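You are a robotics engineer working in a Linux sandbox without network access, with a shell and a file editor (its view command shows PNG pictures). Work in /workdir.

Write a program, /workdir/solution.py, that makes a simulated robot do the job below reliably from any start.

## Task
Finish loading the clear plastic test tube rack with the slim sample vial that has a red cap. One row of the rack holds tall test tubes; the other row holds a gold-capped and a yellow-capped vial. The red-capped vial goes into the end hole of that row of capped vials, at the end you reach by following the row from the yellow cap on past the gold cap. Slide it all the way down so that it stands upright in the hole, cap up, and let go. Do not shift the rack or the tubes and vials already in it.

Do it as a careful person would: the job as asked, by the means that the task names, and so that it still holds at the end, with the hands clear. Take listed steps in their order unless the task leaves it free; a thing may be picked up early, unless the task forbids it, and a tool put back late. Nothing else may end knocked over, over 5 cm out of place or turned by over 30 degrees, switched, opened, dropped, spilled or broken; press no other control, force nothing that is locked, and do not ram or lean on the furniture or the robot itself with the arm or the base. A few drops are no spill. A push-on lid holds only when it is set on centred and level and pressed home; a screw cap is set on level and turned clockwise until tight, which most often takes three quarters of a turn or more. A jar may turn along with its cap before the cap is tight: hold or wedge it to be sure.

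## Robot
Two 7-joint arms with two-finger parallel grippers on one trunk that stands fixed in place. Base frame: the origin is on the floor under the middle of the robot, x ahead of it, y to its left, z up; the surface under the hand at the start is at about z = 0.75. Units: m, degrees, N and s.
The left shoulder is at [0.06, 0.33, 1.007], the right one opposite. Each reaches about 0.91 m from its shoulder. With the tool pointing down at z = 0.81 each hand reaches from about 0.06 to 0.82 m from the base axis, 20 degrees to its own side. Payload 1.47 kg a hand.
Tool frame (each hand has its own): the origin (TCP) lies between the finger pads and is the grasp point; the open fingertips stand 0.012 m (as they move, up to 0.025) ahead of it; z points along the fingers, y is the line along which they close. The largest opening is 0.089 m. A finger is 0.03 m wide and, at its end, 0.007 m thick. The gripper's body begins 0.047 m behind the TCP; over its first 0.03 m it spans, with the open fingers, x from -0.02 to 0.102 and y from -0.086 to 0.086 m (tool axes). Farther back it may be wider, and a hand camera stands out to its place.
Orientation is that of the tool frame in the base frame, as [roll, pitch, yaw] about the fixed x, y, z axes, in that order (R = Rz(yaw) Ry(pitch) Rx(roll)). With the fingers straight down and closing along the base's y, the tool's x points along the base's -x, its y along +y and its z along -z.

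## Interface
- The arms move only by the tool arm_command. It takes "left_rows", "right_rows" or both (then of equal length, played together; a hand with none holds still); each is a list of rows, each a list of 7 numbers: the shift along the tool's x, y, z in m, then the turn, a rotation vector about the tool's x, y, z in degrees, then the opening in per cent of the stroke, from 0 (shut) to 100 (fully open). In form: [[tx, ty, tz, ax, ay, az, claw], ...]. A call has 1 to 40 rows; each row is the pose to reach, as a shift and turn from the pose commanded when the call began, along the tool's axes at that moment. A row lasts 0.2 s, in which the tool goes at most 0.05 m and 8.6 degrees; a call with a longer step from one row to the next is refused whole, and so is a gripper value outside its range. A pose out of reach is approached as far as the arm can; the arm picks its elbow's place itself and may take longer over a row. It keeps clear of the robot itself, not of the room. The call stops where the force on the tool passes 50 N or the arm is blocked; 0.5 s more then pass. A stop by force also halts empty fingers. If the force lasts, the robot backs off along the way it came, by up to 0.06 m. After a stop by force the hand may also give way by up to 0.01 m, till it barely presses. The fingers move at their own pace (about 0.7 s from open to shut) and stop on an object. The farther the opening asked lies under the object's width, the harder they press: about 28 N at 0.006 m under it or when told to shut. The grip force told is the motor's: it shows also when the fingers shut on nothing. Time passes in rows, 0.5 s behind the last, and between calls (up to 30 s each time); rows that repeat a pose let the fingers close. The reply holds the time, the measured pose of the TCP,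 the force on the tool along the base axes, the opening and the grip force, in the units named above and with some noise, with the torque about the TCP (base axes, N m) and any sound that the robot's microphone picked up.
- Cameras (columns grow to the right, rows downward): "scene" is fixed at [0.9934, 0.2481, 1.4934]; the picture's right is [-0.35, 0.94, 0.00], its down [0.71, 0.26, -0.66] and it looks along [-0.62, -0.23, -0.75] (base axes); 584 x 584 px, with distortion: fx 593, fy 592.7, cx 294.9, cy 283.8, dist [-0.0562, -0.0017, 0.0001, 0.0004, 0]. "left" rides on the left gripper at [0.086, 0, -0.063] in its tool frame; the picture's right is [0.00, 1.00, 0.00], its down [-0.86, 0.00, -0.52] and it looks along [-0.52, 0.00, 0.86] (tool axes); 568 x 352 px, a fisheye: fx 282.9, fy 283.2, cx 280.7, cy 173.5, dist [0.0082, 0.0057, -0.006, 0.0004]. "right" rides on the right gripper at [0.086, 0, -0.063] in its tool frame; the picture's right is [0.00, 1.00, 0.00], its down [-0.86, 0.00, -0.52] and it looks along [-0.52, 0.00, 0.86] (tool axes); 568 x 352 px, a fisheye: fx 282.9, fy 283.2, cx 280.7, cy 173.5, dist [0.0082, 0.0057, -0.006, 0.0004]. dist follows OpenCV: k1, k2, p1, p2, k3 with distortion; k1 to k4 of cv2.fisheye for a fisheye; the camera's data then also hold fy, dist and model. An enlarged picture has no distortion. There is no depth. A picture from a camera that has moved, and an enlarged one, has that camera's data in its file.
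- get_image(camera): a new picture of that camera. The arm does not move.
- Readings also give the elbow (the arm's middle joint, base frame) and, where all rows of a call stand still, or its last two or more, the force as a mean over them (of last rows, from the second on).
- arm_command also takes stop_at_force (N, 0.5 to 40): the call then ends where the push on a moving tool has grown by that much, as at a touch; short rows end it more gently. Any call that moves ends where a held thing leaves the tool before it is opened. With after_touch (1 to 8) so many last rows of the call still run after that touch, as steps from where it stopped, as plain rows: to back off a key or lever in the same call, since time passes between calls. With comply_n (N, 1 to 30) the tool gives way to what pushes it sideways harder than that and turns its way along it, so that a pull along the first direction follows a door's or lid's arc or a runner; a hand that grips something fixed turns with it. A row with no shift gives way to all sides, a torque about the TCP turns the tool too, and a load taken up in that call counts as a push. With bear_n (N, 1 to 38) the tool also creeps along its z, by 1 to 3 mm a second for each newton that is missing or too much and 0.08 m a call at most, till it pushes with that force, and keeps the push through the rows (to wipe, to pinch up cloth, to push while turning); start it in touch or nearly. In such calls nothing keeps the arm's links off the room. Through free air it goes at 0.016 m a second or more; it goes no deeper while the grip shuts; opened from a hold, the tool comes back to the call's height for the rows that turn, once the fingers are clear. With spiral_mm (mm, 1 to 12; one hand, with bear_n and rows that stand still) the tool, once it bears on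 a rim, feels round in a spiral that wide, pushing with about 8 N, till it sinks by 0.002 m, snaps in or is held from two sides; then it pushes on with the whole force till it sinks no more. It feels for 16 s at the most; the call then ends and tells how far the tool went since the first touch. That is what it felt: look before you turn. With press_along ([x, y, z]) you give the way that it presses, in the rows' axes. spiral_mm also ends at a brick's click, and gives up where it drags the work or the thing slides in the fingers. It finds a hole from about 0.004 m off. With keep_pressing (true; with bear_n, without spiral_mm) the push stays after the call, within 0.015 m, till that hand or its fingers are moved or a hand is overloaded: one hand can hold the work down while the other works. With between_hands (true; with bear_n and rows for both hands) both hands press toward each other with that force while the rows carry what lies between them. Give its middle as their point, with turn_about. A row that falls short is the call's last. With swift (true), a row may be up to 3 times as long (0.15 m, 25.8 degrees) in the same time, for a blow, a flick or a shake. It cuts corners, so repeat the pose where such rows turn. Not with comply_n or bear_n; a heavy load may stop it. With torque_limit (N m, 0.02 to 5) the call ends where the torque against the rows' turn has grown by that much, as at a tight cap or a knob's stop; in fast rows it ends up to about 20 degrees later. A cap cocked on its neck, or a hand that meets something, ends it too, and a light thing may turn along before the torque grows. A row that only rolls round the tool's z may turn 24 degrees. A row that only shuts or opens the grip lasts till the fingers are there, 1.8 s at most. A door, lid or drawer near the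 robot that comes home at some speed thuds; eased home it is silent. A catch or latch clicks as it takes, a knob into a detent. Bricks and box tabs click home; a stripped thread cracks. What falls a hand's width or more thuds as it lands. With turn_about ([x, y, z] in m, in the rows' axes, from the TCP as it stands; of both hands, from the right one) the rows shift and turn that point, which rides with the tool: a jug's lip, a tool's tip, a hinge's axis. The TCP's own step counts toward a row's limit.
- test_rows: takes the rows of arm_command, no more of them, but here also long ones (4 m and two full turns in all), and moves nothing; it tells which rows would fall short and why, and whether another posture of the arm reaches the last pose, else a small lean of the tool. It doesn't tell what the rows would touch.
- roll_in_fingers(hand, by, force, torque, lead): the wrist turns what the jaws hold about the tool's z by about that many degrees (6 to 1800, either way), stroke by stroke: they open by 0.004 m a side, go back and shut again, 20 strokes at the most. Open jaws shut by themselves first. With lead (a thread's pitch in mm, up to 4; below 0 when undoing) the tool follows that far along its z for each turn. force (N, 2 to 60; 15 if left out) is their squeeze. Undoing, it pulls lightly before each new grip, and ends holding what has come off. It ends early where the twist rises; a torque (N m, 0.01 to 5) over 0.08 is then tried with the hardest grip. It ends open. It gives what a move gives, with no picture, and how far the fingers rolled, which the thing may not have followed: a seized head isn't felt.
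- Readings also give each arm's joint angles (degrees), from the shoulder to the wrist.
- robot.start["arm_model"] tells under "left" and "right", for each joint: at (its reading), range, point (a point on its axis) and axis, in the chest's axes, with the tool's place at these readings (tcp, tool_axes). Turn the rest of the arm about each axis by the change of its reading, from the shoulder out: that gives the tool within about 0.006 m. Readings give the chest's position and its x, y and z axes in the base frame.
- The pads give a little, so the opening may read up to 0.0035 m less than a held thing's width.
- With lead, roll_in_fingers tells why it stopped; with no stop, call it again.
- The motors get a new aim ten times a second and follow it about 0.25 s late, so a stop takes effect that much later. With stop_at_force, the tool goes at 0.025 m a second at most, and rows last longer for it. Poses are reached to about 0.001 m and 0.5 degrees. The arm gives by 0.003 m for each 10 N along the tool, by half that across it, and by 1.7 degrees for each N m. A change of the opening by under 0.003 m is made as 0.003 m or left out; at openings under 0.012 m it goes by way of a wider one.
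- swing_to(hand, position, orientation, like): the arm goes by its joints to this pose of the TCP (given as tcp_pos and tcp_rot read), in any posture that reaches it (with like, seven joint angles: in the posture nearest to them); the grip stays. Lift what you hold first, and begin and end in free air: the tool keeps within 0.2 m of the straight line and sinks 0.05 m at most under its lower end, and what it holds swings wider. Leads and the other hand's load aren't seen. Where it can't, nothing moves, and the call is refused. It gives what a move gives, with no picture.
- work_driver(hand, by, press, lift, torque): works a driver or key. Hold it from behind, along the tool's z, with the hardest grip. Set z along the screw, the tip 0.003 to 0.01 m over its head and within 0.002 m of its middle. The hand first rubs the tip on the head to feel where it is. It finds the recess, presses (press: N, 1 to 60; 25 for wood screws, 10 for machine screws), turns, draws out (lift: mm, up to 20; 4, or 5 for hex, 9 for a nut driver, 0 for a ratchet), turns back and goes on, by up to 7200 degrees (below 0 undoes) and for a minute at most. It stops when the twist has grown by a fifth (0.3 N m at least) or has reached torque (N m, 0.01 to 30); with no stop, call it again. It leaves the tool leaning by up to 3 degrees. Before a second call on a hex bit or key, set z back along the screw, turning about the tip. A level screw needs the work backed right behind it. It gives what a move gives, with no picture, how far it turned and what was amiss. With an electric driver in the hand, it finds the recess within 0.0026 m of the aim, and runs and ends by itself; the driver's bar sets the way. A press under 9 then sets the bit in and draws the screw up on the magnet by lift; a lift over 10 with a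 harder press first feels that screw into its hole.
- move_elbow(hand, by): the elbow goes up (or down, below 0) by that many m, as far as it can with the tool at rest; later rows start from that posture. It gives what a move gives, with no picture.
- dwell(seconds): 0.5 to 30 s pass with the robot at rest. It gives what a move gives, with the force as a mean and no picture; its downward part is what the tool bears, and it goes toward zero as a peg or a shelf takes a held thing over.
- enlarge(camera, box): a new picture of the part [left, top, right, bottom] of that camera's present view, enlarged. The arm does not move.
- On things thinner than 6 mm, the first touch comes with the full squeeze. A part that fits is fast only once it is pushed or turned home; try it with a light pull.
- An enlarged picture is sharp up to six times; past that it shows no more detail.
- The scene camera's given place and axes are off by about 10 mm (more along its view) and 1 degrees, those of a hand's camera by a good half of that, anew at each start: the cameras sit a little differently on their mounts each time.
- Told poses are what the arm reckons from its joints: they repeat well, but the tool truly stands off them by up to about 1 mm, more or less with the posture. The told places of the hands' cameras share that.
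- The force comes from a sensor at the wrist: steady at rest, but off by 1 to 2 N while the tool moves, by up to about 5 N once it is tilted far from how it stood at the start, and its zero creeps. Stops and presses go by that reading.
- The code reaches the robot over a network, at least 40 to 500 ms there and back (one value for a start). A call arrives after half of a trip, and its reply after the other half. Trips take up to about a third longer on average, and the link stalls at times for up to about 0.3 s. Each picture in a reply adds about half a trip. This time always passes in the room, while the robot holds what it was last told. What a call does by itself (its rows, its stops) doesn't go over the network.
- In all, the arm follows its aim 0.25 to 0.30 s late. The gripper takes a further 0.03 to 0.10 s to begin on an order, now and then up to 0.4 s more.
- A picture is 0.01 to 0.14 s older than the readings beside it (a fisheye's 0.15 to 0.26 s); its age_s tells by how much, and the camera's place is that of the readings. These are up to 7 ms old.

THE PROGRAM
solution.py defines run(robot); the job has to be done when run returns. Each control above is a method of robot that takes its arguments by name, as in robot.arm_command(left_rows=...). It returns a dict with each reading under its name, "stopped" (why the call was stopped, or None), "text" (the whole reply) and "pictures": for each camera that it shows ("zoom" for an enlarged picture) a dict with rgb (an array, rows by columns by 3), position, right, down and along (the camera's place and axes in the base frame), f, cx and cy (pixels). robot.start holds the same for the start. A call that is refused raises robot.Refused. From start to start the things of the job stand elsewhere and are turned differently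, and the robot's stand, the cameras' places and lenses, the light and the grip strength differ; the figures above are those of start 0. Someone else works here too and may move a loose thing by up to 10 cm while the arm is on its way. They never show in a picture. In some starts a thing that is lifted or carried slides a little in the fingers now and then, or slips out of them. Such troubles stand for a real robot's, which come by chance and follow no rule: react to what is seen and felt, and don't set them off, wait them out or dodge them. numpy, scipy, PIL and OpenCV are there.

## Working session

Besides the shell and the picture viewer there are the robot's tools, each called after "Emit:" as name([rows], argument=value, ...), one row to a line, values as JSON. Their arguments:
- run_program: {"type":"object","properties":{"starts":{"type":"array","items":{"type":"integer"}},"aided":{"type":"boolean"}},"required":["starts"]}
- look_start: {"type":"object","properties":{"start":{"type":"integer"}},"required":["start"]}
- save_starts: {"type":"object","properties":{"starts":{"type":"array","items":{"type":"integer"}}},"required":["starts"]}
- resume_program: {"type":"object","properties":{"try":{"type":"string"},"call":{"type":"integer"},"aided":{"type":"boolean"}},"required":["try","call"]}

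Start 0 reads:
t: 0.0
left_tcp_pos: [0.4115, 0.2113, 1.0536]
left_tcp_rot: [180.0, 0.0, 180.0]
left_force: [0.0, 0.0, 0.0]
left_ft_torque: [0.0, 0.0, 0.0]
left_gripper_width: 0.0887
left_gripper_force: 0.0
left_joint angles: [37.6, -22.0, -15.7, 123.5, -6.0, 77.8, -155.7]
left_elbow: [0.0189, 0.38, 1.2979]
right_tcp_pos: [0.3633, -0.1468, 1.1008]
right_tcp_rot: [180.0, 0.0, -180.0]
right_force: [0.0, 0.0, 0.0]
right_ft_torque: [0.0, 0.0, 0.0]
right_gripper_width: 0.0887
right_gripper_force: 0.0
right_joint angles: [57.7, -25.6, -20.1, 117.9, -8.6, 86.4, -140.1]
right_elbow: [0.0311, -0.409, 1.2931]
chest position: [-0.0, -0.0, 1.007]
chest axes: [[1.0, 0.0004, 0.0], [-0.0004, 1.0, 0.0], [0.0, 0.0, 1.0]]
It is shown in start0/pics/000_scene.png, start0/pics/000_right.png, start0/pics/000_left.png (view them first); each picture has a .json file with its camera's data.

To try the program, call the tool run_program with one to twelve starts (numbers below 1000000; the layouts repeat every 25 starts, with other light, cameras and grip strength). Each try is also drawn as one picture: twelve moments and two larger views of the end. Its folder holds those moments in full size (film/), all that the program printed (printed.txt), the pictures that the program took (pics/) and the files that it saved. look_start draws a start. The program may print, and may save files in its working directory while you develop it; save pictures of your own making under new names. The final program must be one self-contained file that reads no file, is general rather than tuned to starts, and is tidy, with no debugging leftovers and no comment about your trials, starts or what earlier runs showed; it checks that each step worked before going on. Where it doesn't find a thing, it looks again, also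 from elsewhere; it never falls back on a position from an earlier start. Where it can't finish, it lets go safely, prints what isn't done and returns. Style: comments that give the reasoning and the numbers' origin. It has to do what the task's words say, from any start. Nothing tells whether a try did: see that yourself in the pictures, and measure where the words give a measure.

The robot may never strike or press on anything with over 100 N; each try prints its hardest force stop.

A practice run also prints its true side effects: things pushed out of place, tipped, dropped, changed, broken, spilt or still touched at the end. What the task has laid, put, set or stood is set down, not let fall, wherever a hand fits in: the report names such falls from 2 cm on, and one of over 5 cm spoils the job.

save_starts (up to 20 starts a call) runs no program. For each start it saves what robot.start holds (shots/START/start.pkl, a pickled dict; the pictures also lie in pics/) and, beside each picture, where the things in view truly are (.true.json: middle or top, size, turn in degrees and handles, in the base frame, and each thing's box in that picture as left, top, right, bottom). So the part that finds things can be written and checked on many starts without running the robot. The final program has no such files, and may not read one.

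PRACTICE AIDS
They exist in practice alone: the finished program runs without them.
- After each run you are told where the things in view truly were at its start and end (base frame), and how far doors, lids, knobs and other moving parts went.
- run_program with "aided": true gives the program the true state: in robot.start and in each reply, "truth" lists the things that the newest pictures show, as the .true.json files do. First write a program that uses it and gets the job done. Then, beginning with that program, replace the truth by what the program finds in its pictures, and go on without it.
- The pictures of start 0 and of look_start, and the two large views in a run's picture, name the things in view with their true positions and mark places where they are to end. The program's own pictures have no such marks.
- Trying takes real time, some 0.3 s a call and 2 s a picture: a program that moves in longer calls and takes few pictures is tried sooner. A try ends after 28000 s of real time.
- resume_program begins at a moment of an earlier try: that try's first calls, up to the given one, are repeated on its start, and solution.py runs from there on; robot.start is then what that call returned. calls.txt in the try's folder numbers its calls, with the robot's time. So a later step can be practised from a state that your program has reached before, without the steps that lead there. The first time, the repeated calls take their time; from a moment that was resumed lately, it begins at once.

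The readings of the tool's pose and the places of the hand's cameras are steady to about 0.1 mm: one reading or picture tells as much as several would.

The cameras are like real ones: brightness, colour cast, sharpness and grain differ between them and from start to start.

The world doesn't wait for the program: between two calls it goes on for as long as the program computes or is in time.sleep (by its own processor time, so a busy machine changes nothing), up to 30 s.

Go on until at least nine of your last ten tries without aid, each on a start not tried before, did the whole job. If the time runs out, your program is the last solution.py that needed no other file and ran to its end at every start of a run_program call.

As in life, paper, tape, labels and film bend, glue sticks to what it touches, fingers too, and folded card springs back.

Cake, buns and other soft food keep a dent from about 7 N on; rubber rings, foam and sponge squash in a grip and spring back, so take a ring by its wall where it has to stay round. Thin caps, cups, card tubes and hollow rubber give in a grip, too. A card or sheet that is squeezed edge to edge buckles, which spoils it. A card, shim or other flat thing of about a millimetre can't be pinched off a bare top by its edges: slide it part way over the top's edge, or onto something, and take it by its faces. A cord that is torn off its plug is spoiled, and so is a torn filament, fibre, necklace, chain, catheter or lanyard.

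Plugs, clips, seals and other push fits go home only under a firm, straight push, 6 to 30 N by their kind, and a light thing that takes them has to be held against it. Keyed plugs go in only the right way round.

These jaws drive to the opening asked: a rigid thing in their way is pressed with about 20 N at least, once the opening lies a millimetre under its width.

```bash
cd /workdir; ls -laR . | head -50; cat start0/pics/*.json
```

```text
.:
total 16
drwxr-xr-x  4 agent agent 4096 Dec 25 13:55 .
drwxr-xr-x 22 root  root  4096 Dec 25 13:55 ..
drwxr-xr-x  2 agent agent 4096 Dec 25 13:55 pics
drwxr-xr-x  3 agent agent 4096 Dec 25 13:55 start0

./pics:
total 8
drwxr-xr-x 2 agent agent 4096 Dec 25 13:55 .
drwxr-xr-x 4 agent agent 4096 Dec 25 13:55 ..

./start0:
total 12
drwxr-xr-x 3 agent agent 4096 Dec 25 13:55 .
drwxr-xr-x 4 agent agent 4096 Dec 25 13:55 ..
drwxr-xr-x 2 agent agent 4096 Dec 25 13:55 pics

./start0/pics:
total 1016
drwxr-xr-x 2 agent agent   4096 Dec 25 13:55 .
drwxr-xr-x 3 agent agent   4096 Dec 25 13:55 ..
-rw-r--r-- 1 agent agent    271 Jan  1  1970 000_left.json
-rw-r--r-- 1 agent agent 289029 Jan  1  1970 000_left.png
-rw-r--r-- 1 agent agent    271 Jan  1  1970 000_right.json
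-rw-r--r-- 1 agent agent 288667 Jan  1  1970 000_right.png
-rw-r--r-- 1 agent agent    277 Jan  1  1970 000_scene.json
-rw-r--r-- 1 agent agent 438140 Jan  1  1970 000_scene.png
{"position": [0.3258, 0.2112, 1.1171], "right": [0.0013, 1.0, 0.0007], "down": [0.8556, -0.0016, 0.5176], "along": [0.5176, -0.0001, -0.8556], "f": 282.9, "cx": 280.7, "cy": 173.5, "fy": 283.2, "dist": [0.0082, 0.0057, -0.006, 0.0004], "model": "fisheye", "age_s": 0.179}{"position": [0.2756, -0.1475, 1.1637], "right": [0.0004, 1.0, 0.0008], "down": [0.8557, -0.0007, 0.5175], "along": [0.5175, 0.0005, -0.8557], "f": 282.9, "cx": 280.7, "cy": 173.5, "fy": 283.2, "dist": [0.0082, 0.0057, -0.006, 0.0004], "model": "fisheye", "age_s": 0.188}{"position": [0.9934, 0.2481, 1.4934], "right": [-0.3464, 0.9381, 0.0], "down": [0.7077, 0.2613, -0.6564], "along": [-0.6158, -0.2274, -0.7544], "f": 593.0, "cx": 294.9, "cy": 283.8, "fy": 592.7, "dist": [-0.0562, -0.0017, 0.0001, 0.0004, 0], "model": "radial", "age_s": 0.026}
```

View /workdir/start0/pics/000_scene.png

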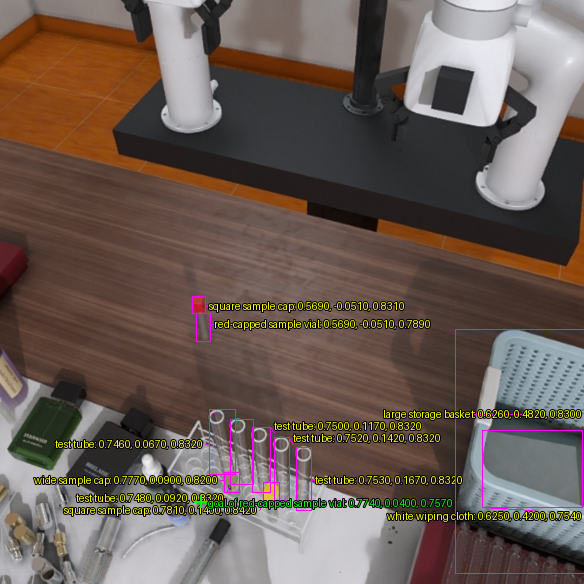

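View /workdir/start0/pics/000_right.png

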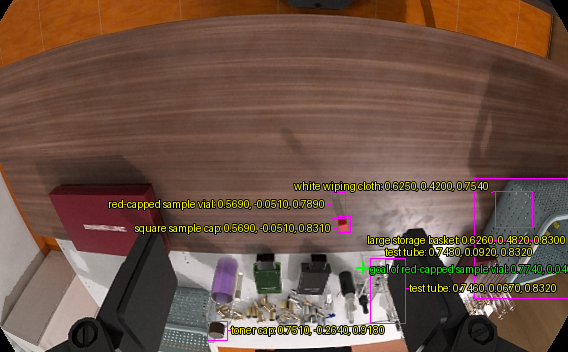

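View /workdir/start0/pics/000_left.png

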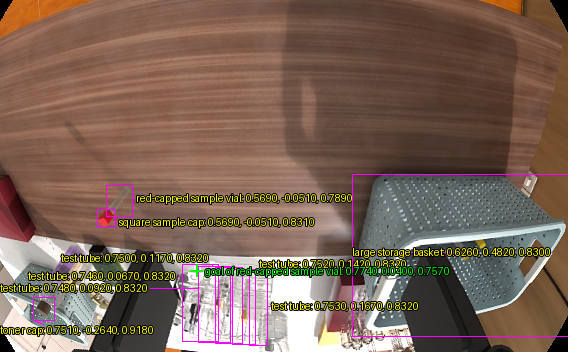

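Emit:
save_starts(starts=[0,1,2,3,4,5,6,7,8,9,10,11,12])

```text
shots/0: start.pkl, pics/000_scene.true.json, pics/000_right.true.json, pics/000_left.true.json
shots/1: start.pkl, pics/000_scene.true.json, pics/000_right.true.json, pics/000_left.true.json
shots/2: start.pkl, pics/000_scene.true.json, pics/000_right.true.json, pics/000_left.true.json
shots/3: start.pkl, pics/000_scene.true.json, pics/000_right.true.json, pics/000_left.true.json
shots/4: start.pkl, pics/000_scene.true.json, pics/000_right.true.json, pics/000_left.true.json
shots/5: start.pkl, pics/000_scene.true.json, pics/000_right.true.json, pics/000_left.true.json
shots/6: start.pkl, pics/000_scene.true.json, pics/000_right.true.json, pics/000_left.true.json
shots/7: start.pkl, pics/000_scene.true.json, pics/000_right.true.json, pics/000_left.true.json
shots/8: start.pkl, pics/000_scene.true.json, pics/000_right.true.json, pics/000_left.true.json
shots/9: start.pkl, pics/000_scene.true.json, pics/000_right.true.json, pics/000_left.true.json
shots/10: start.pkl, pics/000_scene.true.json, pics/000_right.true.json, pics/000_left.true.json
shots/11: start.pkl, pics/000_scene.true.json, pics/000_right.true.json, pics/000_left.true.json
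shots/12: start.pkl, pics/000_scene.true.json, pics/000_right.true.json, pics/000_left.true.json
```

```bash
cd /workdir; nproc; free -g; python3 -c "import cv2, scipy, numpy, sys; print(cv2.__version__, scipy.__version__, numpy.__version__, sys.version)"; pip list 2>/dev/null | head -80
```

```text
2
               total        used        free      shared  buff/cache   available
Mem:               3           0           3           0           0           3
Swap:              0           0           0
4.12.0 1.16.1 2.3.5 3.13.15 (main, Aug  5 2026, 12:25:43) [GCC 15.3.0]
```

```bash
cd /workdir; ls -R shots/0; cat shots/0/pics/000_scene.true.json; python3 -c "
import pickle
s=pickle.load(open('shots/0/start.pkl','rb'))
for k,v in s.items():
    if k=='pictures':
        for c,p in v.items(): print(c,{a:(b if a!='rgb' else b.shape) for a,b in p.items()})
    else: print(k,v)
"
```

```text
shots/0:
pics
start.pkl

shots/0/pics:
000_left.json
000_left.png
000_left.true.json
000_right.json
000_right.png
000_right.true.json
000_scene.json
000_scene.png
000_scene.true.json
{"time_s": 0.0, "things": [{"name": "red-capped sample vial", "centre": [0.569, -0.051, 0.789], "size": [0.013, 0.013, 0.079], "yaw": -73.0, "tilt": 0, "foot_top_z": [0.75, 0.829], "box": [196, 313, 210, 341]}, {"name": "front left rack hole", "top": [0.774, 0.04, 0.757], "size": [0.017, 0.017], "yaw": 86.0}, {"name": "square sample cap", "centre": [0.569, -0.051, 0.831], "size": [0.014, 0.014, 0.02], "yaw": -73.0, "tilt": 0, "foot_top_z": [0.821, 0.841], "box": [192, 296, 205, 313]}, {"name": "test tube", "centre": [0.753, 0.167, 0.832], "size": [0.015, 0.015, 0.15], "yaw": 90.0, "tilt": 0, "foot_top_z": [0.757, 0.907], "box": [296, 447, 311, 510]}, {"name": "test tube", "centre": [0.752, 0.142, 0.832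], "size": [0.015, 0.015, 0.15], "yaw": 90.0, "tilt": 0, "foot_top_z": [0.757, 0.907], "box": [274, 437, 289, 500]}, {"name": "test tube", "centre": [0.75, 0.117, 0.832], "size": [0.015, 0.015, 0.15], "yaw": 90.0, "tilt": 0, "foot_top_z": [0.757, 0.907], "box": [252, 427, 270, 492]}, {"name": "large storage basket", "centre": [0.626, 0.482, 0.83], "size": [0.31, 0.2, 0.16], "yaw": 89.0, "tilt": 0, "foot_top_z": [0.75, 0.91], "box": [455, 329, 601, 573]}, {"name": "test tube", "centre": [0.748, 0.092, 0.832], "size": [0.015, 0.015, 0.15], "yaw": 90.0, "tilt": 0, "foot_top_z": [0.757, 0.907], "box": [230, 419, 253, 484]}, {"name": "white wiping cloth", "centre": [0.625, 0.42, 0.754], "corners": [[0.561, 0.477, 0.754], [0.579, 0.348, 0.755], [0.688, 0.364, 0.754], [0.67, 0.492, 0.754]], "top_z": 0.755, "own_corners": [[0.688, 0.364, 0.754], [0.67, 0.492, 0.754], [0.561, 0.477, 0.754], [0.579, 0.348, 0.755]], "lies_open": 1.0, "box": [482, 430, 582, 507]}, {"name": "test tube", "centre": [0.746, 0.067, 0.832], "size": [0.015, 0.015, 0.15], "yaw": 90.0, "tilt": 0, "foot_top_z": [0.757, 0.907], "box": [209, 409, 235, 474]}, {"name": "square sample cap", "centre": [0.781, 0.14, 0.842], "size": [0.014, 0.014, 0.02], "yaw": 86.0, "tilt": 0, "foot_top_z": [0.832, 0.852], "box": [263, 482, 279, 504]}, {"name": "toner cap", "centre": [0.751, -0.264, 0.918], "size": [0.028, 0.028, 0.022], "yaw": 178.0, "tilt": 0, "foot_top_z": [0.907, 0.929]}, {"name": "wide sample cap", "centre": [0.777, 0.09, 0.82], "size": [0.016, 0.016, 0.02], "yaw": 90.0, "tilt": 0, "foot_top_z": [0.81, 0.83], "box": [224, 472, 239, 492]}]}stopped None
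text t: 0.0
left_tcp_pos: [0.4115, 0.2113, 1.0536]
left_tcp_rot: [180.0, 0.0, 180.0]
left_force: [0.0, 0.0, 0.0]
left_ft_torque: [0.0, 0.0, 0.0]
left_gripper_width: 0.0887
left_gripper_force: 0.0
left_joint angles: [37.6, -22.0, -15.7, 123.5, -6.0, 77.8, -155.7]
left_elbow: [0.0189, 0.38, 1.2979]
right_tcp_pos: [0.3633, -0.1468, 1.1008]
right_tcp_rot: [180.0, 0.0, -180.0]
right_force: [0.0, 0.0, 0.0]
right_ft_torque: [0.0, 0.0, 0.0]
right_gripper_width: 0.0887
right_gripper_force: 0.0
right_joint angles: [57.7, -25.6, -20.1, 117.9, -8.6, 86.4, -140.1]
right_elbow: [0.0311, -0.409, 1.2931]
chest position: [-0.0, -0.0, 1.007]
chest axes: [[1.0, 0.0004, 0.0], [-0.0004, 1.0, 0.0], [0.0, 0.0, 1.0]]
t 0.0
left_tcp_pos [0.4115, 0.2113, 1.0536]
left_tcp_rot [180.0, 0.0, 180.0]
left_force [0.0, 0.0, 0.0]
left_ft_torque [0.0, 0.0, 0.0]
left_gripper_width 0.0887
left_gripper_force 0.0
left_joint angles [37.6, -22.0, -15.7, 123.5, -6.0, 77.8, -155.7]
left_elbow [0.0189, 0.38, 1.2979]
right_tcp_pos [0.3633, -0.1468, 1.1008]
right_tcp_rot [180.0, 0.0, -180.0]
right_force [0.0, 0.0, 0.0]
right_ft_torque [0.0, 0.0, 0.0]
right_gripper_width 0.0887
right_gripper_force 0.0
right_joint angles [57.7, -25.6, -20.1, 117.9, -8.6, 86.4, -140.1]
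right_elbow [0.0311, -0.409, 1.2931]
chest position [-0.0, -0.0, 1.007]
chest axes [[1.0, 0.0004, 0.0], [-0.0004, 1.0, 0.0], [0.0, 0.0, 1.0]]
scene {'position': array([0.9934, 0.2481, 1.4934]), 'right': array([-0.3464,  0.9381,  0.    ]), 'down': array([ 0.7077,  0.2613, -0.6564]), 'along': array([-0.6158, -0.2274, -0.7544]), 'f': 593.0, 'cx': 294.9, 'cy': 283.8, 'fy': 592.7, 'dist': array([-0.0562, -0.0017,  0.0001,  0.0004,  0.    ]), 'model': 'radial', 'age_s': 0.026, 'rgb': (584, 584, 3)}
right {'position': array([ 0.2756, -0.1475,  1.1637]), 'right': array([4.e-04, 1.e+00, 8.e-04]), 'down': array([ 8.557e-01, -7.000e-04,  5.175e-01]), 'along': array([ 5.175e-01,  5.000e-04, -8.557e-01]), 'f': 282.9, 'cx': 280.7, 'cy': 173.5, 'fy': 283.2, 'dist': array([ 0.0082,  0.0057, -0.006 ,  0.0004]), 'model': 'fisheye', 'age_s': 0.188, 'rgb': (352, 568, 3)}
left {'position': array([0.3258, 0.2112, 1.1171]), 'right': array([1.3e-03, 1.0e+00, 7.0e-04]), 'down': array([ 0.8556, -0.0016,  0.5176]), 'along': array([ 5.176e-01, -1.000e-04, -8.556e-01]), 'f': 282.9, 'cx': 280.7, 'cy': 173.5, 'fy': 283.2, 'dist': array([ 0.0082,  0.0057, -0.006 ,  0.0004]), 'model': 'fisheye', 'age_s': 0.179, 'rgb': (352, 568, 3)}
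arm_model {'left': {'at': [37.63, -22.02, -15.67, 123.53, -5.97, 77.77, -155.71], 'range': [[-175.0, 175.0], [-116.0, 118.0], [-175.0, 175.0], [-3.0, 181.0], [-175.0, 175.0], [-95.0, 178.0], [-175.0, 175.0]], 'point': [[0.06, 0.33, 0.0], [0.06, 0.33, 0.0], [-0.027, 0.3971, 0.2716], [0.0188, 0.3797, 0.2906], [0.342, 0.2425, 0.2936], [0.342, 0.2425, 0.2936], [0.4113, 0.2112, 0.1966]], 'axis': [[0.0, 0.0, -1.0], [0.6106, 0.792, 0.0], [0.297, -0.2289, -0.927], [0.3896, 0.9154, -0.1013], [-0.8907, 0.4025, 0.2112], [0.4118, 0.9113, 0.0005], [-0.0008, -0.0001, 1.0]], 'slides': [False, False, False, False, False, False, False], 'tcp': [0.4114, 0.2112, 0.0468], 'tool_axes': [[-1.0, 0.0005, -0.0008], [0.0005, 1.0, 0.0001], [0.0008, 0.0001, -1.0]]}, 'right': {'at': [57.66, -25.6, -20.15, 117.85, -8.59, 86.39, -140.13], 'range': [[-175.0, 175.0], [-116.0, 118.0], [-175.0, 175.0], [-3.0, 181.0], [-175.0, 175.0], [-95.0, 178.0], [-175.0, 175.0]], 'point': [[0.06, -0.33, 0.0], [0.06, -0.33, 0.0], [-0.0077, -0.437, 0.2642], [0.0313, -0.4091, 0.2855], [0.3047, -0.1957, 0.3406], [0.3047, -0.1957, 0.3406], [0.363, -0.1469, 0.2436]], 'axis': [[0.0, 0.0, 1.0], [-0.8449, 0.535, 0.0], [-0.2312, -0.3651, 0.9018], [-0.627, 0.7647, 0.1489], [0.7658, 0.6401, -0.0626], [-0.6413, 0.7673, -0.0002], [0.0004, 0.0, -1.0]], 'slides': [False, False, False, False, False, False, False], 'tcp': [0.3631, -0.1469, 0.0938], 'tool_axes': [[-1.0, -0.0003, -0.0004], [-0.0003, 1.0, 0.0], [0.0004, 0.0, -1.0]]}}
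```

```bash
cd /workdir; cat > truth.py <<'E'
import json,glob,sys
for s in sorted(int(x.split('/')[1]) for x in glob.glob('shots/*')):
    th={}
    allt=[]
    for c in ['scene','left','right']:
        for t in json.load(open(f'shots/{s}/pics/000_{c}.true.json'))['things']:
            key=(t['name'],tuple(t.get('centre',t.get('top'))))
            if key not in th: th[key]=t
    print('== start',s)
    for k,t in sorted(th.items()):
        print('   ',k[0],k[1],t.get('size'),t.get('yaw'),t.get('tilt'),t.get('foot_top_z'))
E
python3 truth.py
python3 - <<'E'
from PIL import Image
ims=[Image.open(f'/workdir/shots/{s}/pics/000_scene.png') for s in range(12)]
for k in range(2):
    W=Image.new('RGB',(584*3,584*2))
    for i in range(6): W.paste(ims[k*6+i],((i%3)*584,(i//3)*584))
    W.save(f'/workdir/pics/m{k}.png')
E
```

```text
== start 0
    front left rack hole (0.774, 0.04, 0.757) [0.017, 0.017] 86.0 None None
    large storage basket (0.626, 0.482, 0.83) [0.31, 0.2, 0.16] 89.0 0 [0.75, 0.91]
    red-capped sample vial (0.569, -0.051, 0.789) [0.013, 0.013, 0.079] -73.0 0 [0.75, 0.829]
    square sample cap (0.569, -0.051, 0.831) [0.014, 0.014, 0.02] -73.0 0 [0.821, 0.841]
    square sample cap (0.781, 0.14, 0.842) [0.014, 0.014, 0.02] 86.0 0 [0.832, 0.852]
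    test tube (0.746, 0.067, 0.832) [0.015, 0.015, 0.15] 90.0 0 [0.757, 0.907]
    test tube (0.748, 0.092, 0.832) [0.015, 0.015, 0.15] 90.0 0 [0.757, 0.907]
    test tube (0.75, 0.117, 0.832) [0.015, 0.015, 0.15] 90.0 0 [0.757, 0.907]
    test tube (0.752, 0.142, 0.832) [0.015, 0.015, 0.15] 90.0 0 [0.757, 0.907]
    test tube (0.753, 0.167, 0.832) [0.015, 0.015, 0.15] 90.0 0 [0.757, 0.907]
    toner cap (0.751, -0.264, 0.918) [0.028, 0.028, 0.022] 178.0 0 [0.907, 0.929]
    white wiping cloth (0.625, 0.42, 0.754) None None None None
    wide sample cap (0.777, 0.09, 0.82) [0.016, 0.016, 0.02] 90.0 0 [0.81, 0.83]
== start 1
    front left rack hole (0.724, 0.04, 0.757) [0.017, 0.017] 86.0 None None
    red-capped sample vial (0.372, -0.048, 0.789) [0.013, 0.013, 0.079] -155.0 0 [0.75, 0.829]
    square sample cap (0.372, -0.048, 0.831) [0.014, 0.014, 0.02] -155.0 0 [0.821, 0.841]
    square sample cap (0.731, 0.14, 0.842) [0.014, 0.014, 0.02] 86.0 0 [0.832, 0.852]
    test tube (0.696, 0.067, 0.832) [0.015, 0.015, 0.15] 90.0 0 [0.757, 0.907]
    test tube (0.698, 0.092, 0.832) [0.015, 0.015, 0.15] 90.0 0 [0.757, 0.907]
    test tube (0.7, 0.117, 0.832) [0.015, 0.015, 0.15] 90.0 0 [0.757, 0.907]
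    test tube (0.702, 0.142, 0.832) [0.015, 0.015, 0.15] 90.0 0 [0.757, 0.907]
    test tube (0.703, 0.167, 0.832) [0.015, 0.015, 0.15] 90.0 0 [0.757, 0.907]
    toner cap (0.701, -0.264, 0.918) [0.028, 0.028, 0.022] 178.0 0 [0.907, 0.929]
== start 2
    flacon cap (0.679, -0.179, 0.764) [0.038, 0.023, 0.029] 93.0 90 [0.753, 0.776]
    flacon cap (0.683, -0.071, 0.764) [0.033, 0.023, 0.029] 84.0 90 [0.753, 0.776]
    flat gift box (0.572, -0.504, 0.77) [0.239, 0.153, 0.041] 91.0 0 [0.75, 0.791]
    front left rack hole (0.724, 0.04, 0.757) [0.017, 0.017] 86.0 None None
    green perfume flacon (0.731, -0.176, 0.764) [0.058, 0.029, 0.09] 93.0 90 [0.75, 0.779]
    lettered box lid (0.572, -0.504, 0.778) [0.246, 0.16, 0.033] 91.0 0 [0.762, 0.795]
    red-capped sample vial (0.381, -0.04, 0.789) [0.013, 0.013, 0.079] 136.0 0 [0.75, 0.829]
    sample cap (0.733, -0.239, 0.815) [0.013, 0.013, 0.02] 90.0 0 [0.805, 0.825]
    sample cap (0.742, -0.261, 0.814) [0.013, 0.013, 0.02] 90.0 0 [0.804, 0.824]
    square sample cap (0.381, -0.04, 0.831) [0.014, 0.014, 0.02] 136.0 0 [0.821, 0.841]
    toner bottle (0.701, -0.264, 0.835) [0.049, 0.049, 0.17] 178.0 0 [0.75, 0.92]
    toner cap (0.701, -0.264, 0.918) [0.028, 0.028, 0.022] 178.0 0 [0.907, 0.929]
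    white-capped sample tube (0.733, -0.239, 0.781) [0.012, 0.012, 0.063] 90.0 0 [0.75, 0.813]
    wide frosted sample tube (0.758, -0.26, 0.78) [0.014, 0.014, 0.061] 90.0 0 [0.75, 0.811]
    wide sample cap (0.758, -0.26, 0.813) [0.015, 0.015, 0.02] 90.0 0 [0.803, 0.823]
    yellow-capped sample tube (0.742, -0.261, 0.781) [0.012, 0.012, 0.062] 90.0 0 [0.75, 0.812]
== start 3
    flacon cap (0.679, -0.179, 0.764) [0.038, 0.023, 0.029] 93.0 90 [0.753, 0.776]
    front left rack hole (0.724, 0.04, 0.757) [0.017, 0.017] 86.0 None None
    red-capped sample vial (0.375, -0.02, 0.789) [0.013, 0.013, 0.079] -46.0 0 [0.75, 0.829]
    sample cap (0.733, -0.239, 0.815) [0.013, 0.013, 0.02] 90.0 0 [0.805, 0.825]
    square sample cap (0.375, -0.02, 0.831) [0.014, 0.014, 0.02] -46.0 0 [0.821, 0.841]
    square sample cap (0.731, 0.14, 0.842) [0.014, 0.014, 0.02] 86.0 0 [0.832, 0.852]
    test tube (0.696, 0.067, 0.832) [0.015, 0.015, 0.15] 90.0 0 [0.757, 0.907]
    test tube (0.698, 0.092, 0.832) [0.015, 0.015, 0.15] 90.0 0 [0.757, 0.907]
    test tube (0.7, 0.117, 0.832) [0.015, 0.015, 0.15] 90.0 0 [0.757, 0.907]
    test tube (0.702, 0.142, 0.832) [0.015, 0.015, 0.15] 90.0 0 [0.757, 0.907]
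    test tube (0.703, 0.167, 0.832) [0.015, 0.015, 0.15] 90.0 0 [0.757, 0.907]
    test tube rack (0.713, 0.104, 0.786) [0.169, 0.07, 0.072] 86.0 0 [0.75, 0.822]
    toner bottle (0.701, -0.264, 0.835) [0.049, 0.049, 0.17] 178.0 0 [0.75, 0.92]
    toner cap (0.701, -0.264, 0.918) [0.028, 0.028, 0.022] 178.0 0 [0.907, 0.929]
    wide sample cap (0.727, 0.09, 0.82) [0.016, 0.016, 0.02] 90.0 0 [0.81, 0.83]
    yellow-capped sample vial (0.731, 0.14, 0.798) [0.013, 0.013, 0.083] 86.0 0 [0.757, 0.84]
== start 4
    flacon cap (0.679, -0.129, 0.764) [0.038, 0.023, 0.029] 93.0 90 [0.753, 0.776]
    flacon cap (0.683, -0.021, 0.764) [0.033, 0.023, 0.029] 84.0 90 [0.753, 0.776]
    front left rack hole (0.724, 0.09, 0.757) [0.017, 0.017] 86.0 None None
    large storage basket (0.576, 0.532, 0.83) [0.31, 0.2, 0.16] 89.0 0 [0.75, 0.91]
    red-capped sample vial (0.388, 0.031, 0.789) [0.013, 0.013, 0.079] -49.0 0 [0.75, 0.829]
    sample cap (0.733, -0.189, 0.815) [0.013, 0.013, 0.02] 90.0 0 [0.805, 0.825]
    square sample cap (0.388, 0.031, 0.831) [0.014, 0.014, 0.02] -49.0 0 [0.821, 0.841]
    square sample cap (0.731, 0.19, 0.842) [0.014, 0.014, 0.02] 86.0 0 [0.832, 0.852]
    test tube (0.696, 0.117, 0.832) [0.015, 0.015, 0.15] 90.0 0 [0.757, 0.907]
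    test tube (0.698, 0.142, 0.832) [0.015, 0.015, 0.15] 90.0 0 [0.757, 0.907]
    test tube (0.7, 0.167, 0.832) [0.015, 0.015, 0.15] 90.0 0 [0.757, 0.907]
    test tube (0.702, 0.192, 0.832) [0.015, 0.015, 0.15] 90.0 0 [0.757, 0.907]
    test tube (0.703, 0.217, 0.832) [0.015, 0.015, 0.15] 90.0 0 [0.757, 0.907]
    toner bottle (0.701, -0.214, 0.835) [0.049, 0.049, 0.17] 178.0 0 [0.75, 0.92]
    toner cap (0.701, -0.214, 0.918) [0.028, 0.028, 0.022] 178.0 0 [0.907, 0.929]
    wide sample cap (0.727, 0.14, 0.82) [0.016, 0.016, 0.02] 90.0 0 [0.81, 0.83]
== start 5
    flacon cap (0.729, -0.229, 0.764) [0.038, 0.023, 0.029] 93.0 90 [0.753, 0.776]
    flacon cap (0.733, -0.121, 0.764) [0.033, 0.023, 0.029] 84.0 90 [0.753, 0.776]
    front left rack hole (0.774, -0.01, 0.757) [0.017, 0.017] 86.0 None None
    large storage basket (0.626, 0.432, 0.83) [0.31, 0.2, 0.16] 89.0 0 [0.75, 0.91]
    red-capped sample vial (0.572, -0.046, 0.789) [0.013, 0.013, 0.079] 45.0 0 [0.75, 0.829]
    square sample cap (0.572, -0.046, 0.831) [0.014, 0.014, 0.02] 45.0 0 [0.821, 0.841]
    square sample cap (0.781, 0.09, 0.842) [0.014, 0.014, 0.02] 86.0 0 [0.832, 0.852]
    test tube (0.746, 0.017, 0.832) [0.015, 0.015, 0.15] 90.0 0 [0.757, 0.907]
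    test tube (0.748, 0.042, 0.832) [0.015, 0.015, 0.15] 90.0 0 [0.757, 0.907]
    test tube (0.75, 0.067, 0.832) [0.015, 0.015, 0.15] 90.0 0 [0.757, 0.907]
    test tube (0.752, 0.092, 0.832) [0.015, 0.015, 0.15] 90.0 0 [0.757, 0.907]
    test tube (0.753, 0.117, 0.832) [0.015, 0.015, 0.15] 90.0 0 [0.757, 0.907]
    toner bottle (0.751, -0.314, 0.835) [0.049, 0.049, 0.17] 178.0 0 [0.75, 0.92]
    toner cap (0.751, -0.314, 0.918) [0.028, 0.028, 0.022] 178.0 0 [0.907, 0.929]
    white wiping cloth (0.625, 0.37, 0.754) None None None None
    wide sample cap (0.777, 0.04, 0.82) [0.016, 0.016, 0.02] 90.0 0 [0.81, 0.83]
== start 6
    front left rack hole (0.724, 0.09, 0.757) [0.017, 0.017] 86.0 None None
    large storage basket (0.576, 0.532, 0.83) [0.31, 0.2, 0.16] 89.0 0 [0.75, 0.91]
    red-capped sample vial (0.392, 0.038, 0.789) [0.013, 0.013, 0.079] 149.0 0 [0.75, 0.829]
    slim glass vial (0.73, 0.396, 0.819) [0.018, 0.018, 0.094] 88.0 90 [0.81, 0.828]
    square sample cap (0.392, 0.038, 0.831) [0.014, 0.014, 0.02] 149.0 0 [0.821, 0.841]
    square sample cap (0.731, 0.19, 0.842) [0.014, 0.014, 0.02] 86.0 0 [0.832, 0.852]
    test tube (0.696, 0.117, 0.832) [0.015, 0.015, 0.15] 90.0 0 [0.757, 0.907]
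    test tube (0.698, 0.142, 0.832) [0.015, 0.015, 0.15] 90.0 0 [0.757, 0.907]
    test tube (0.7, 0.167, 0.832) [0.015, 0.015, 0.15] 90.0 0 [0.757, 0.907]
    test tube (0.702, 0.192, 0.832) [0.015, 0.015, 0.15] 90.0 0 [0.757, 0.907]
    test tube (0.703, 0.217, 0.832) [0.015, 0.015, 0.15] 90.0 0 [0.757, 0.907]
    test tube rack (0.713, 0.154, 0.786) [0.169, 0.07, 0.072] 86.0 0 [0.75, 0.822]
    toner cap (0.701, -0.214, 0.918) [0.028, 0.028, 0.022] 178.0 0 [0.907, 0.929]
    white wiping cloth (0.575, 0.47, 0.754) None None None None
    wide sample cap (0.727, 0.14, 0.82) [0.016, 0.016, 0.02] 90.0 0 [0.81, 0.83]
    yellow-capped sample vial (0.731, 0.19, 0.798) [0.013, 0.013, 0.083] 86.0 0 [0.757, 0.84]
== start 7
    flacon cap (0.729, -0.179, 0.764) [0.038, 0.023, 0.029] 93.0 90 [0.753, 0.776]
    front left rack hole (0.774, 0.04, 0.757) [0.017, 0.017] 86.0 None None
    red-capped sample vial (0.529, -0.05, 0.789) [0.013, 0.013, 0.079] 0.0 0 [0.75, 0.829]
    square sample cap (0.529, -0.05, 0.831) [0.014, 0.014, 0.02] 0.0 0 [0.821, 0.841]
    toner bottle (0.751, -0.264, 0.835) [0.049, 0.049, 0.17] 178.0 0 [0.75, 0.92]
    toner cap (0.751, -0.264, 0.918) [0.028, 0.028, 0.022] 178.0 0 [0.907, 0.929]
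== start 8
    flacon cap (0.679, -0.179, 0.764) [0.038, 0.023, 0.029] 93.0 90 [0.753, 0.776]
    front left rack hole (0.724, 0.04, 0.757) [0.017, 0.017] 86.0 None None
    red-capped sample vial (0.449, -0.041, 0.789) [0.013, 0.013, 0.079] -85.0 0 [0.75, 0.829]
    sample cap (0.733, -0.239, 0.815) [0.013, 0.013, 0.02] 90.0 0 [0.805, 0.825]
    square sample cap (0.449, -0.041, 0.831) [0.014, 0.014, 0.02] -85.0 0 [0.821, 0.841]
    square sample cap (0.731, 0.14, 0.842) [0.014, 0.014, 0.02] 86.0 0 [0.832, 0.852]
    test tube (0.696, 0.067, 0.832) [0.015, 0.015, 0.15] 90.0 0 [0.757, 0.907]
    test tube (0.698, 0.092, 0.832) [0.015, 0.015, 0.15] 90.0 0 [0.757, 0.907]
    test tube (0.7, 0.117, 0.832) [0.015, 0.015, 0.15] 90.0 0 [0.757, 0.907]
    test tube (0.702, 0.142, 0.832) [0.015, 0.015, 0.15] 90.0 0 [0.757, 0.907]
    test tube (0.703, 0.167, 0.832) [0.015, 0.015, 0.15] 90.0 0 [0.757, 0.907]
    test tube rack (0.713, 0.104, 0.786) [0.169, 0.07, 0.072] 86.0 0 [0.75, 0.822]
    toner bottle (0.701, -0.264, 0.835) [0.049, 0.049, 0.17] 178.0 0 [0.75, 0.92]
    toner cap (0.701, -0.264, 0.918) [0.028, 0.028, 0.022] 178.0 0 [0.907, 0.929]
    wide sample cap (0.727, 0.09, 0.82) [0.016, 0.016, 0.02] 90.0 0 [0.81, 0.83]
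    yellow-capped sample vial (0.731, 0.14, 0.798) [0.013, 0.013, 0.083] 86.0 0 [0.757, 0.84]
== start 9
    front left rack hole (0.724, -0.01, 0.757) [0.017, 0.017] 86.0 None None
    red-capped sample vial (0.521, -0.092, 0.789) [0.013, 0.013, 0.079] -160.0 0 [0.75, 0.829]
    square sample cap (0.521, -0.092, 0.831) [0.014, 0.014, 0.02] -160.0 0 [0.821, 0.841]
    test tube (0.698, 0.042, 0.832) [0.015, 0.015, 0.15] 90.0 0 [0.757, 0.907]
    test tube (0.7, 0.067, 0.832) [0.015, 0.015, 0.15] 90.0 0 [0.757, 0.907]
    test tube (0.702, 0.092, 0.832) [0.015, 0.015, 0.15] 90.0 0 [0.757, 0.907]
    test tube (0.703, 0.117, 0.832) [0.015, 0.015, 0.15] 90.0 0 [0.757, 0.907]
    toner cap (0.701, -0.314, 0.918) [0.028, 0.028, 0.022] 178.0 0 [0.907, 0.929]
== start 10
    flacon cap (0.679, -0.179, 0.764) [0.038, 0.023, 0.029] 93.0 90 [0.753, 0.776]
    flacon cap (0.683, -0.071, 0.764) [0.033, 0.023, 0.029] 84.0 90 [0.753, 0.776]
    front left rack hole (0.724, 0.04, 0.757) [0.017, 0.017] 86.0 None None
    green perfume flacon (0.731, -0.176, 0.764) [0.058, 0.029, 0.09] 93.0 90 [0.75, 0.779]
    lettered box lid (0.572, -0.504, 0.778) [0.246, 0.16, 0.033] 91.0 0 [0.762, 0.795]
    red-capped sample vial (0.532, -0.03, 0.789) [0.013, 0.013, 0.079] -36.0 0 [0.75, 0.829]
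    sample cap (0.733, -0.239, 0.815) [0.013, 0.013, 0.02] 90.0 0 [0.805, 0.825]
    sample cap (0.742, -0.261, 0.814) [0.013, 0.013, 0.02] 90.0 0 [0.804, 0.824]
    square sample cap (0.532, -0.03, 0.831) [0.014, 0.014, 0.02] -36.0 0 [0.821, 0.841]
    test tube (0.696, 0.067, 0.832) [0.015, 0.015, 0.15] 90.0 0 [0.757, 0.907]
    toner bottle (0.701, -0.264, 0.835) [0.049, 0.049, 0.17] 178.0 0 [0.75, 0.92]
    toner cap (0.701, -0.264, 0.918) [0.028, 0.028, 0.022] 178.0 0 [0.907, 0.929]
    white-capped sample tube (0.733, -0.239, 0.781) [0.012, 0.012, 0.063] 90.0 0 [0.75, 0.813]
    wide frosted sample tube (0.758, -0.26, 0.78) [0.014, 0.014, 0.061] 90.0 0 [0.75, 0.811]
    wide sample cap (0.758, -0.26, 0.813) [0.015, 0.015, 0.02] 90.0 0 [0.803, 0.823]
    yellow-capped sample tube (0.742, -0.261, 0.781) [0.012, 0.012, 0.062] 90.0 0 [0.75, 0.812]
== start 11
    black perfume flacon (0.736, -0.127, 0.764) [0.065, 0.029, 0.094] 84.0 90 [0.75, 0.779]
    dropper cap (0.747, -0.05, 0.806) [0.021, 0.021, 0.096] 125.0 0 [0.758, 0.854]
    flacon cap (0.679, -0.229, 0.764) [0.038, 0.023, 0.029] 93.0 90 [0.753, 0.776]
    flacon cap (0.683, -0.121, 0.764) [0.033, 0.023, 0.029] 84.0 90 [0.753, 0.776]
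    front left rack hole (0.724, -0.01, 0.757) [0.017, 0.017] 86.0 None None
    green perfume flacon (0.731, -0.226, 0.764) [0.058, 0.029, 0.09] 93.0 90 [0.75, 0.779]
    red-capped sample vial (0.435, -0.033, 0.789) [0.013, 0.013, 0.079] -49.0 0 [0.75, 0.829]
    sample cap (0.733, -0.289, 0.815) [0.013, 0.013, 0.02] 90.0 0 [0.805, 0.825]
    sample cap (0.742, -0.311, 0.814) [0.013, 0.013, 0.02] 90.0 0 [0.804, 0.824]
    square sample cap (0.435, -0.033, 0.831) [0.014, 0.014, 0.02] -49.0 0 [0.821, 0.841]
    test tube (0.696, 0.017, 0.832) [0.015, 0.015, 0.15] 90.0 0 [0.757, 0.907]
    test tube (0.698, 0.042, 0.832) [0.015, 0.015, 0.15] 90.0 0 [0.757, 0.907]
    test tube (0.7, 0.067, 0.832) [0.015, 0.015, 0.15] 90.0 0 [0.757, 0.907]
    toner bottle (0.701, -0.314, 0.835) [0.049, 0.049, 0.17] 178.0 0 [0.75, 0.92]
    toner cap (0.701, -0.314, 0.918) [0.028, 0.028, 0.022] 178.0 0 [0.907, 0.929]
    white-capped sample tube (0.733, -0.289, 0.781) [0.012, 0.012, 0.063] 90.0 0 [0.75, 0.813]
== start 12
    flacon cap (0.729, -0.179, 0.764) [0.038, 0.023, 0.029] 93.0 90 [0.753, 0.776]
    front left rack hole (0.774, 0.04, 0.757) [0.017, 0.017] 86.0 None None
    red-capped sample vial (0.403, -0.052, 0.789) [0.013, 0.013, 0.079] -110.0 0 [0.75, 0.829]
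    square sample cap (0.403, -0.052, 0.831) [0.014, 0.014, 0.02] -110.0 0 [0.821, 0.841]
    toner bottle (0.751, -0.264, 0.835) [0.049, 0.049, 0.17] 178.0 0 [0.75, 0.92]
    toner cap (0.751, -0.264, 0.918) [0.028, 0.028, 0.022] 178.0 0 [0.907, 0.929]
```

View /workdir/pics/m0.png

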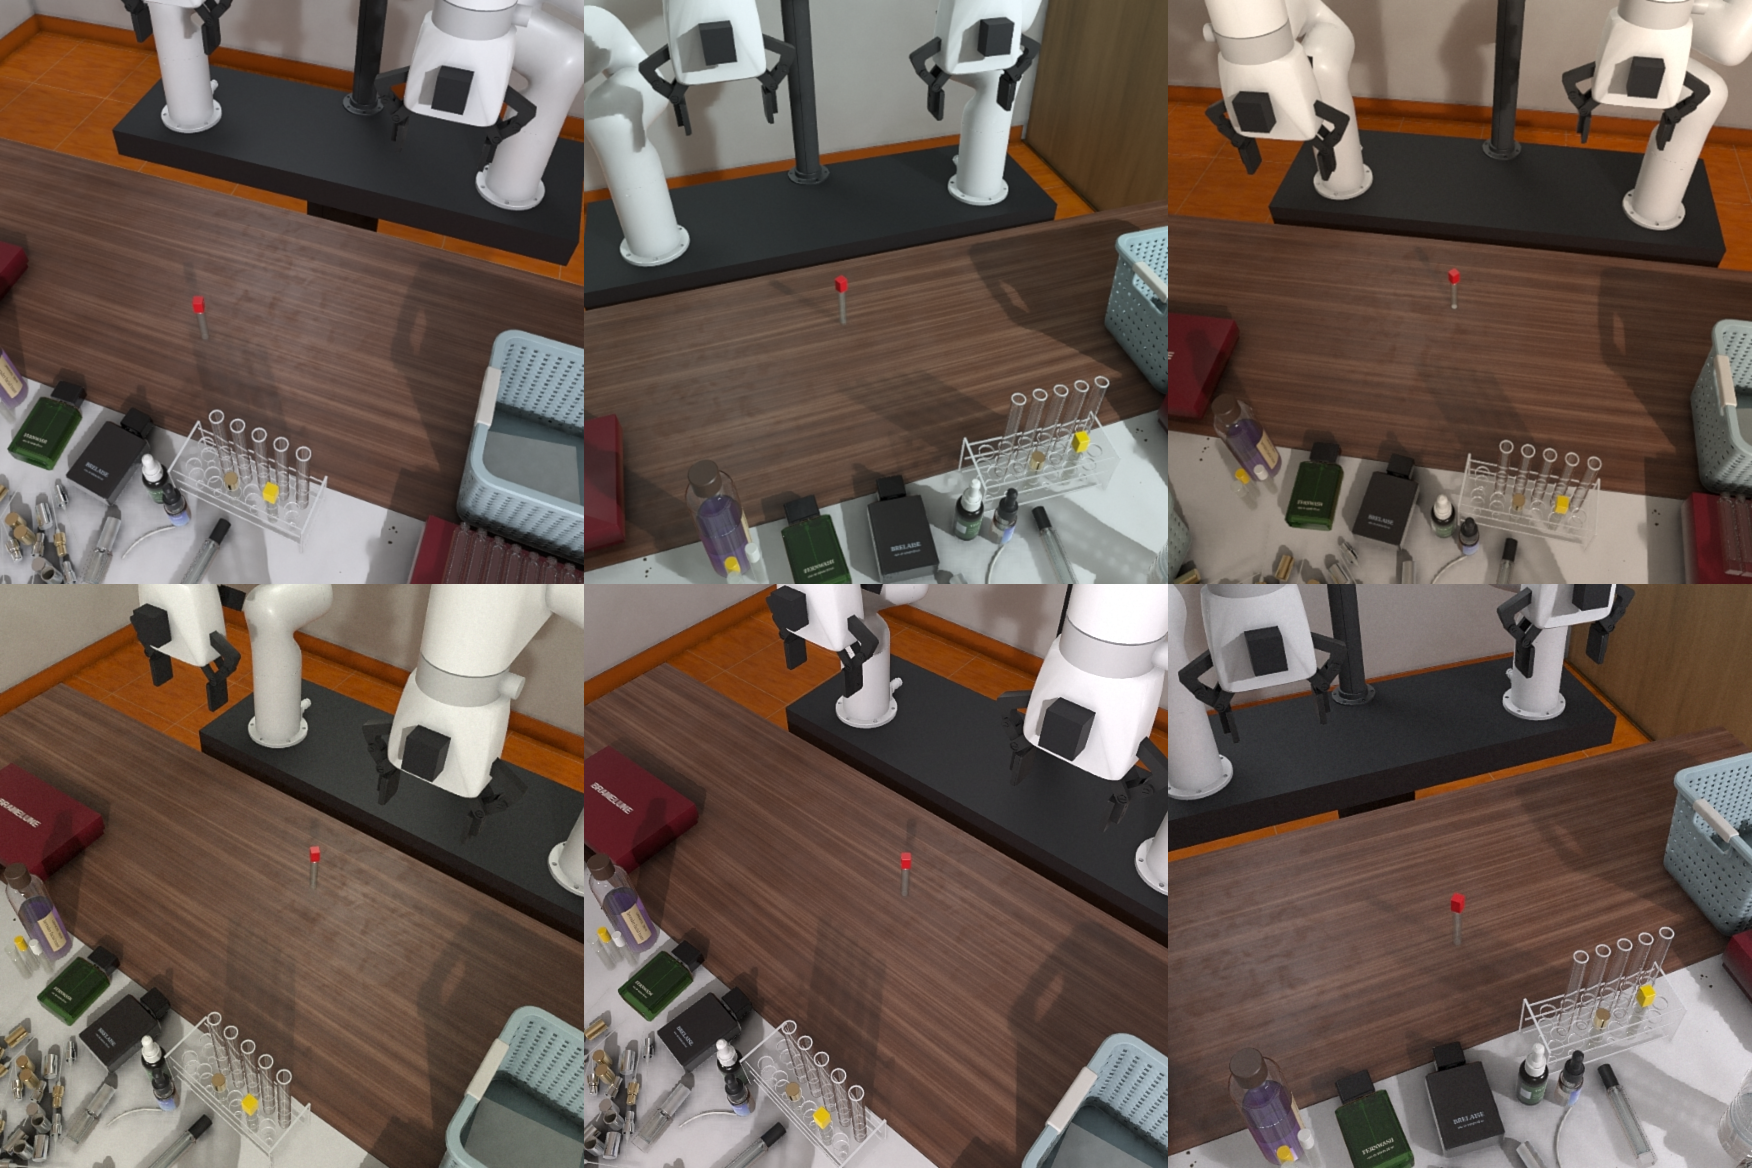

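View /workdir/pics/m1.png

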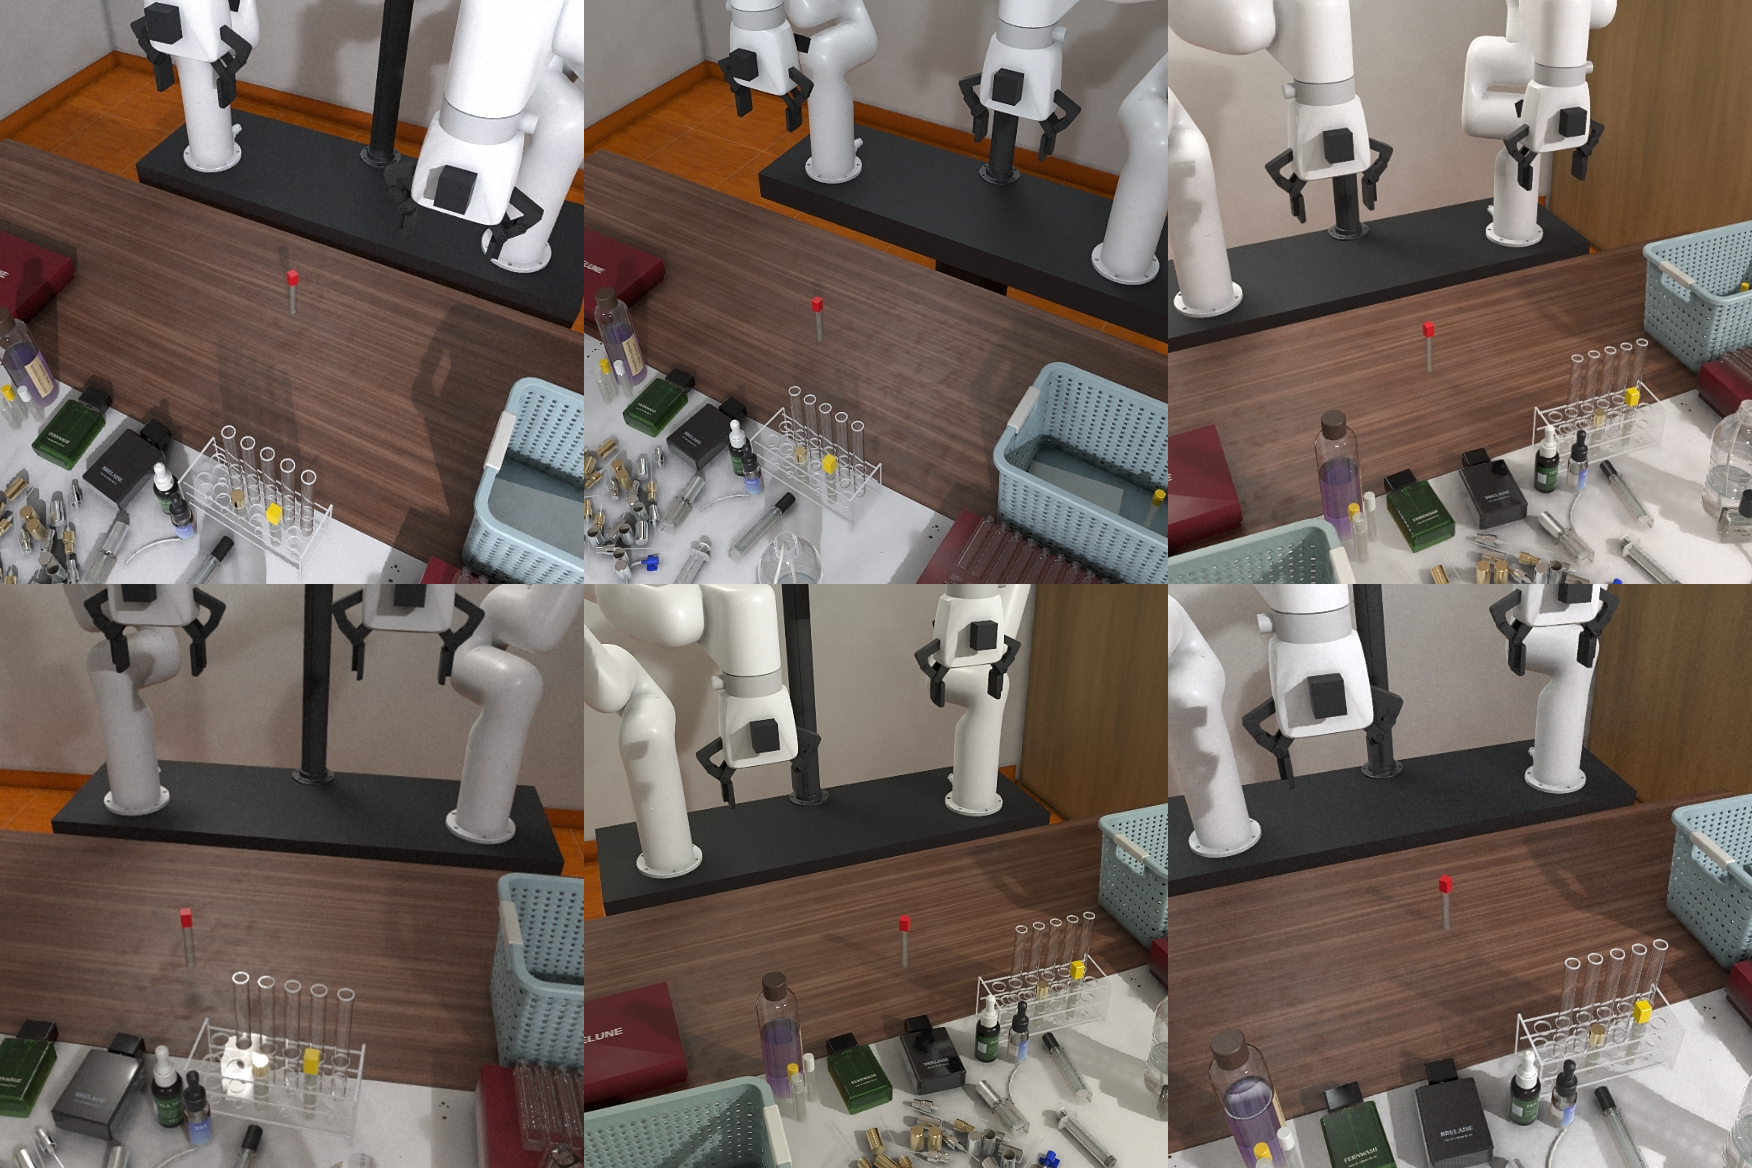

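Emit:
save_starts(starts=[13,14,15,16,17,18,19,20,21,22,23,24])

```text
shots/13: start.pkl, pics/000_scene.true.json, pics/000_right.true.json, pics/000_left.true.json
shots/14: start.pkl, pics/000_scene.true.json, pics/000_right.true.json, pics/000_left.true.json
shots/15: start.pkl, pics/000_scene.true.json, pics/000_right.true.json, pics/000_left.true.json
shots/16: start.pkl, pics/000_scene.true.json, pics/000_right.true.json, pics/000_left.true.json
shots/17: start.pkl, pics/000_scene.true.json, pics/000_right.true.json, pics/000_left.true.json
shots/18: start.pkl, pics/000_scene.true.json, pics/000_right.true.json, pics/000_left.true.json
shots/19: start.pkl, pics/000_scene.true.json, pics/000_right.true.json, pics/000_left.true.json
shots/20: start.pkl, pics/000_scene.true.json, pics/000_right.true.json, pics/000_left.true.json
shots/21: start.pkl, pics/000_scene.true.json, pics/000_right.true.json, pics/000_left.true.json
shots/22: start.pkl, pics/000_scene.true.json, pics/000_right.true.json, pics/000_left.true.json
shots/23: start.pkl, pics/000_scene.true.json, pics/000_right.true.json, pics/000_left.true.json
shots/24: start.pkl, pics/000_scene.true.json, pics/000_right.true.json, pics/000_left.true.json
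```

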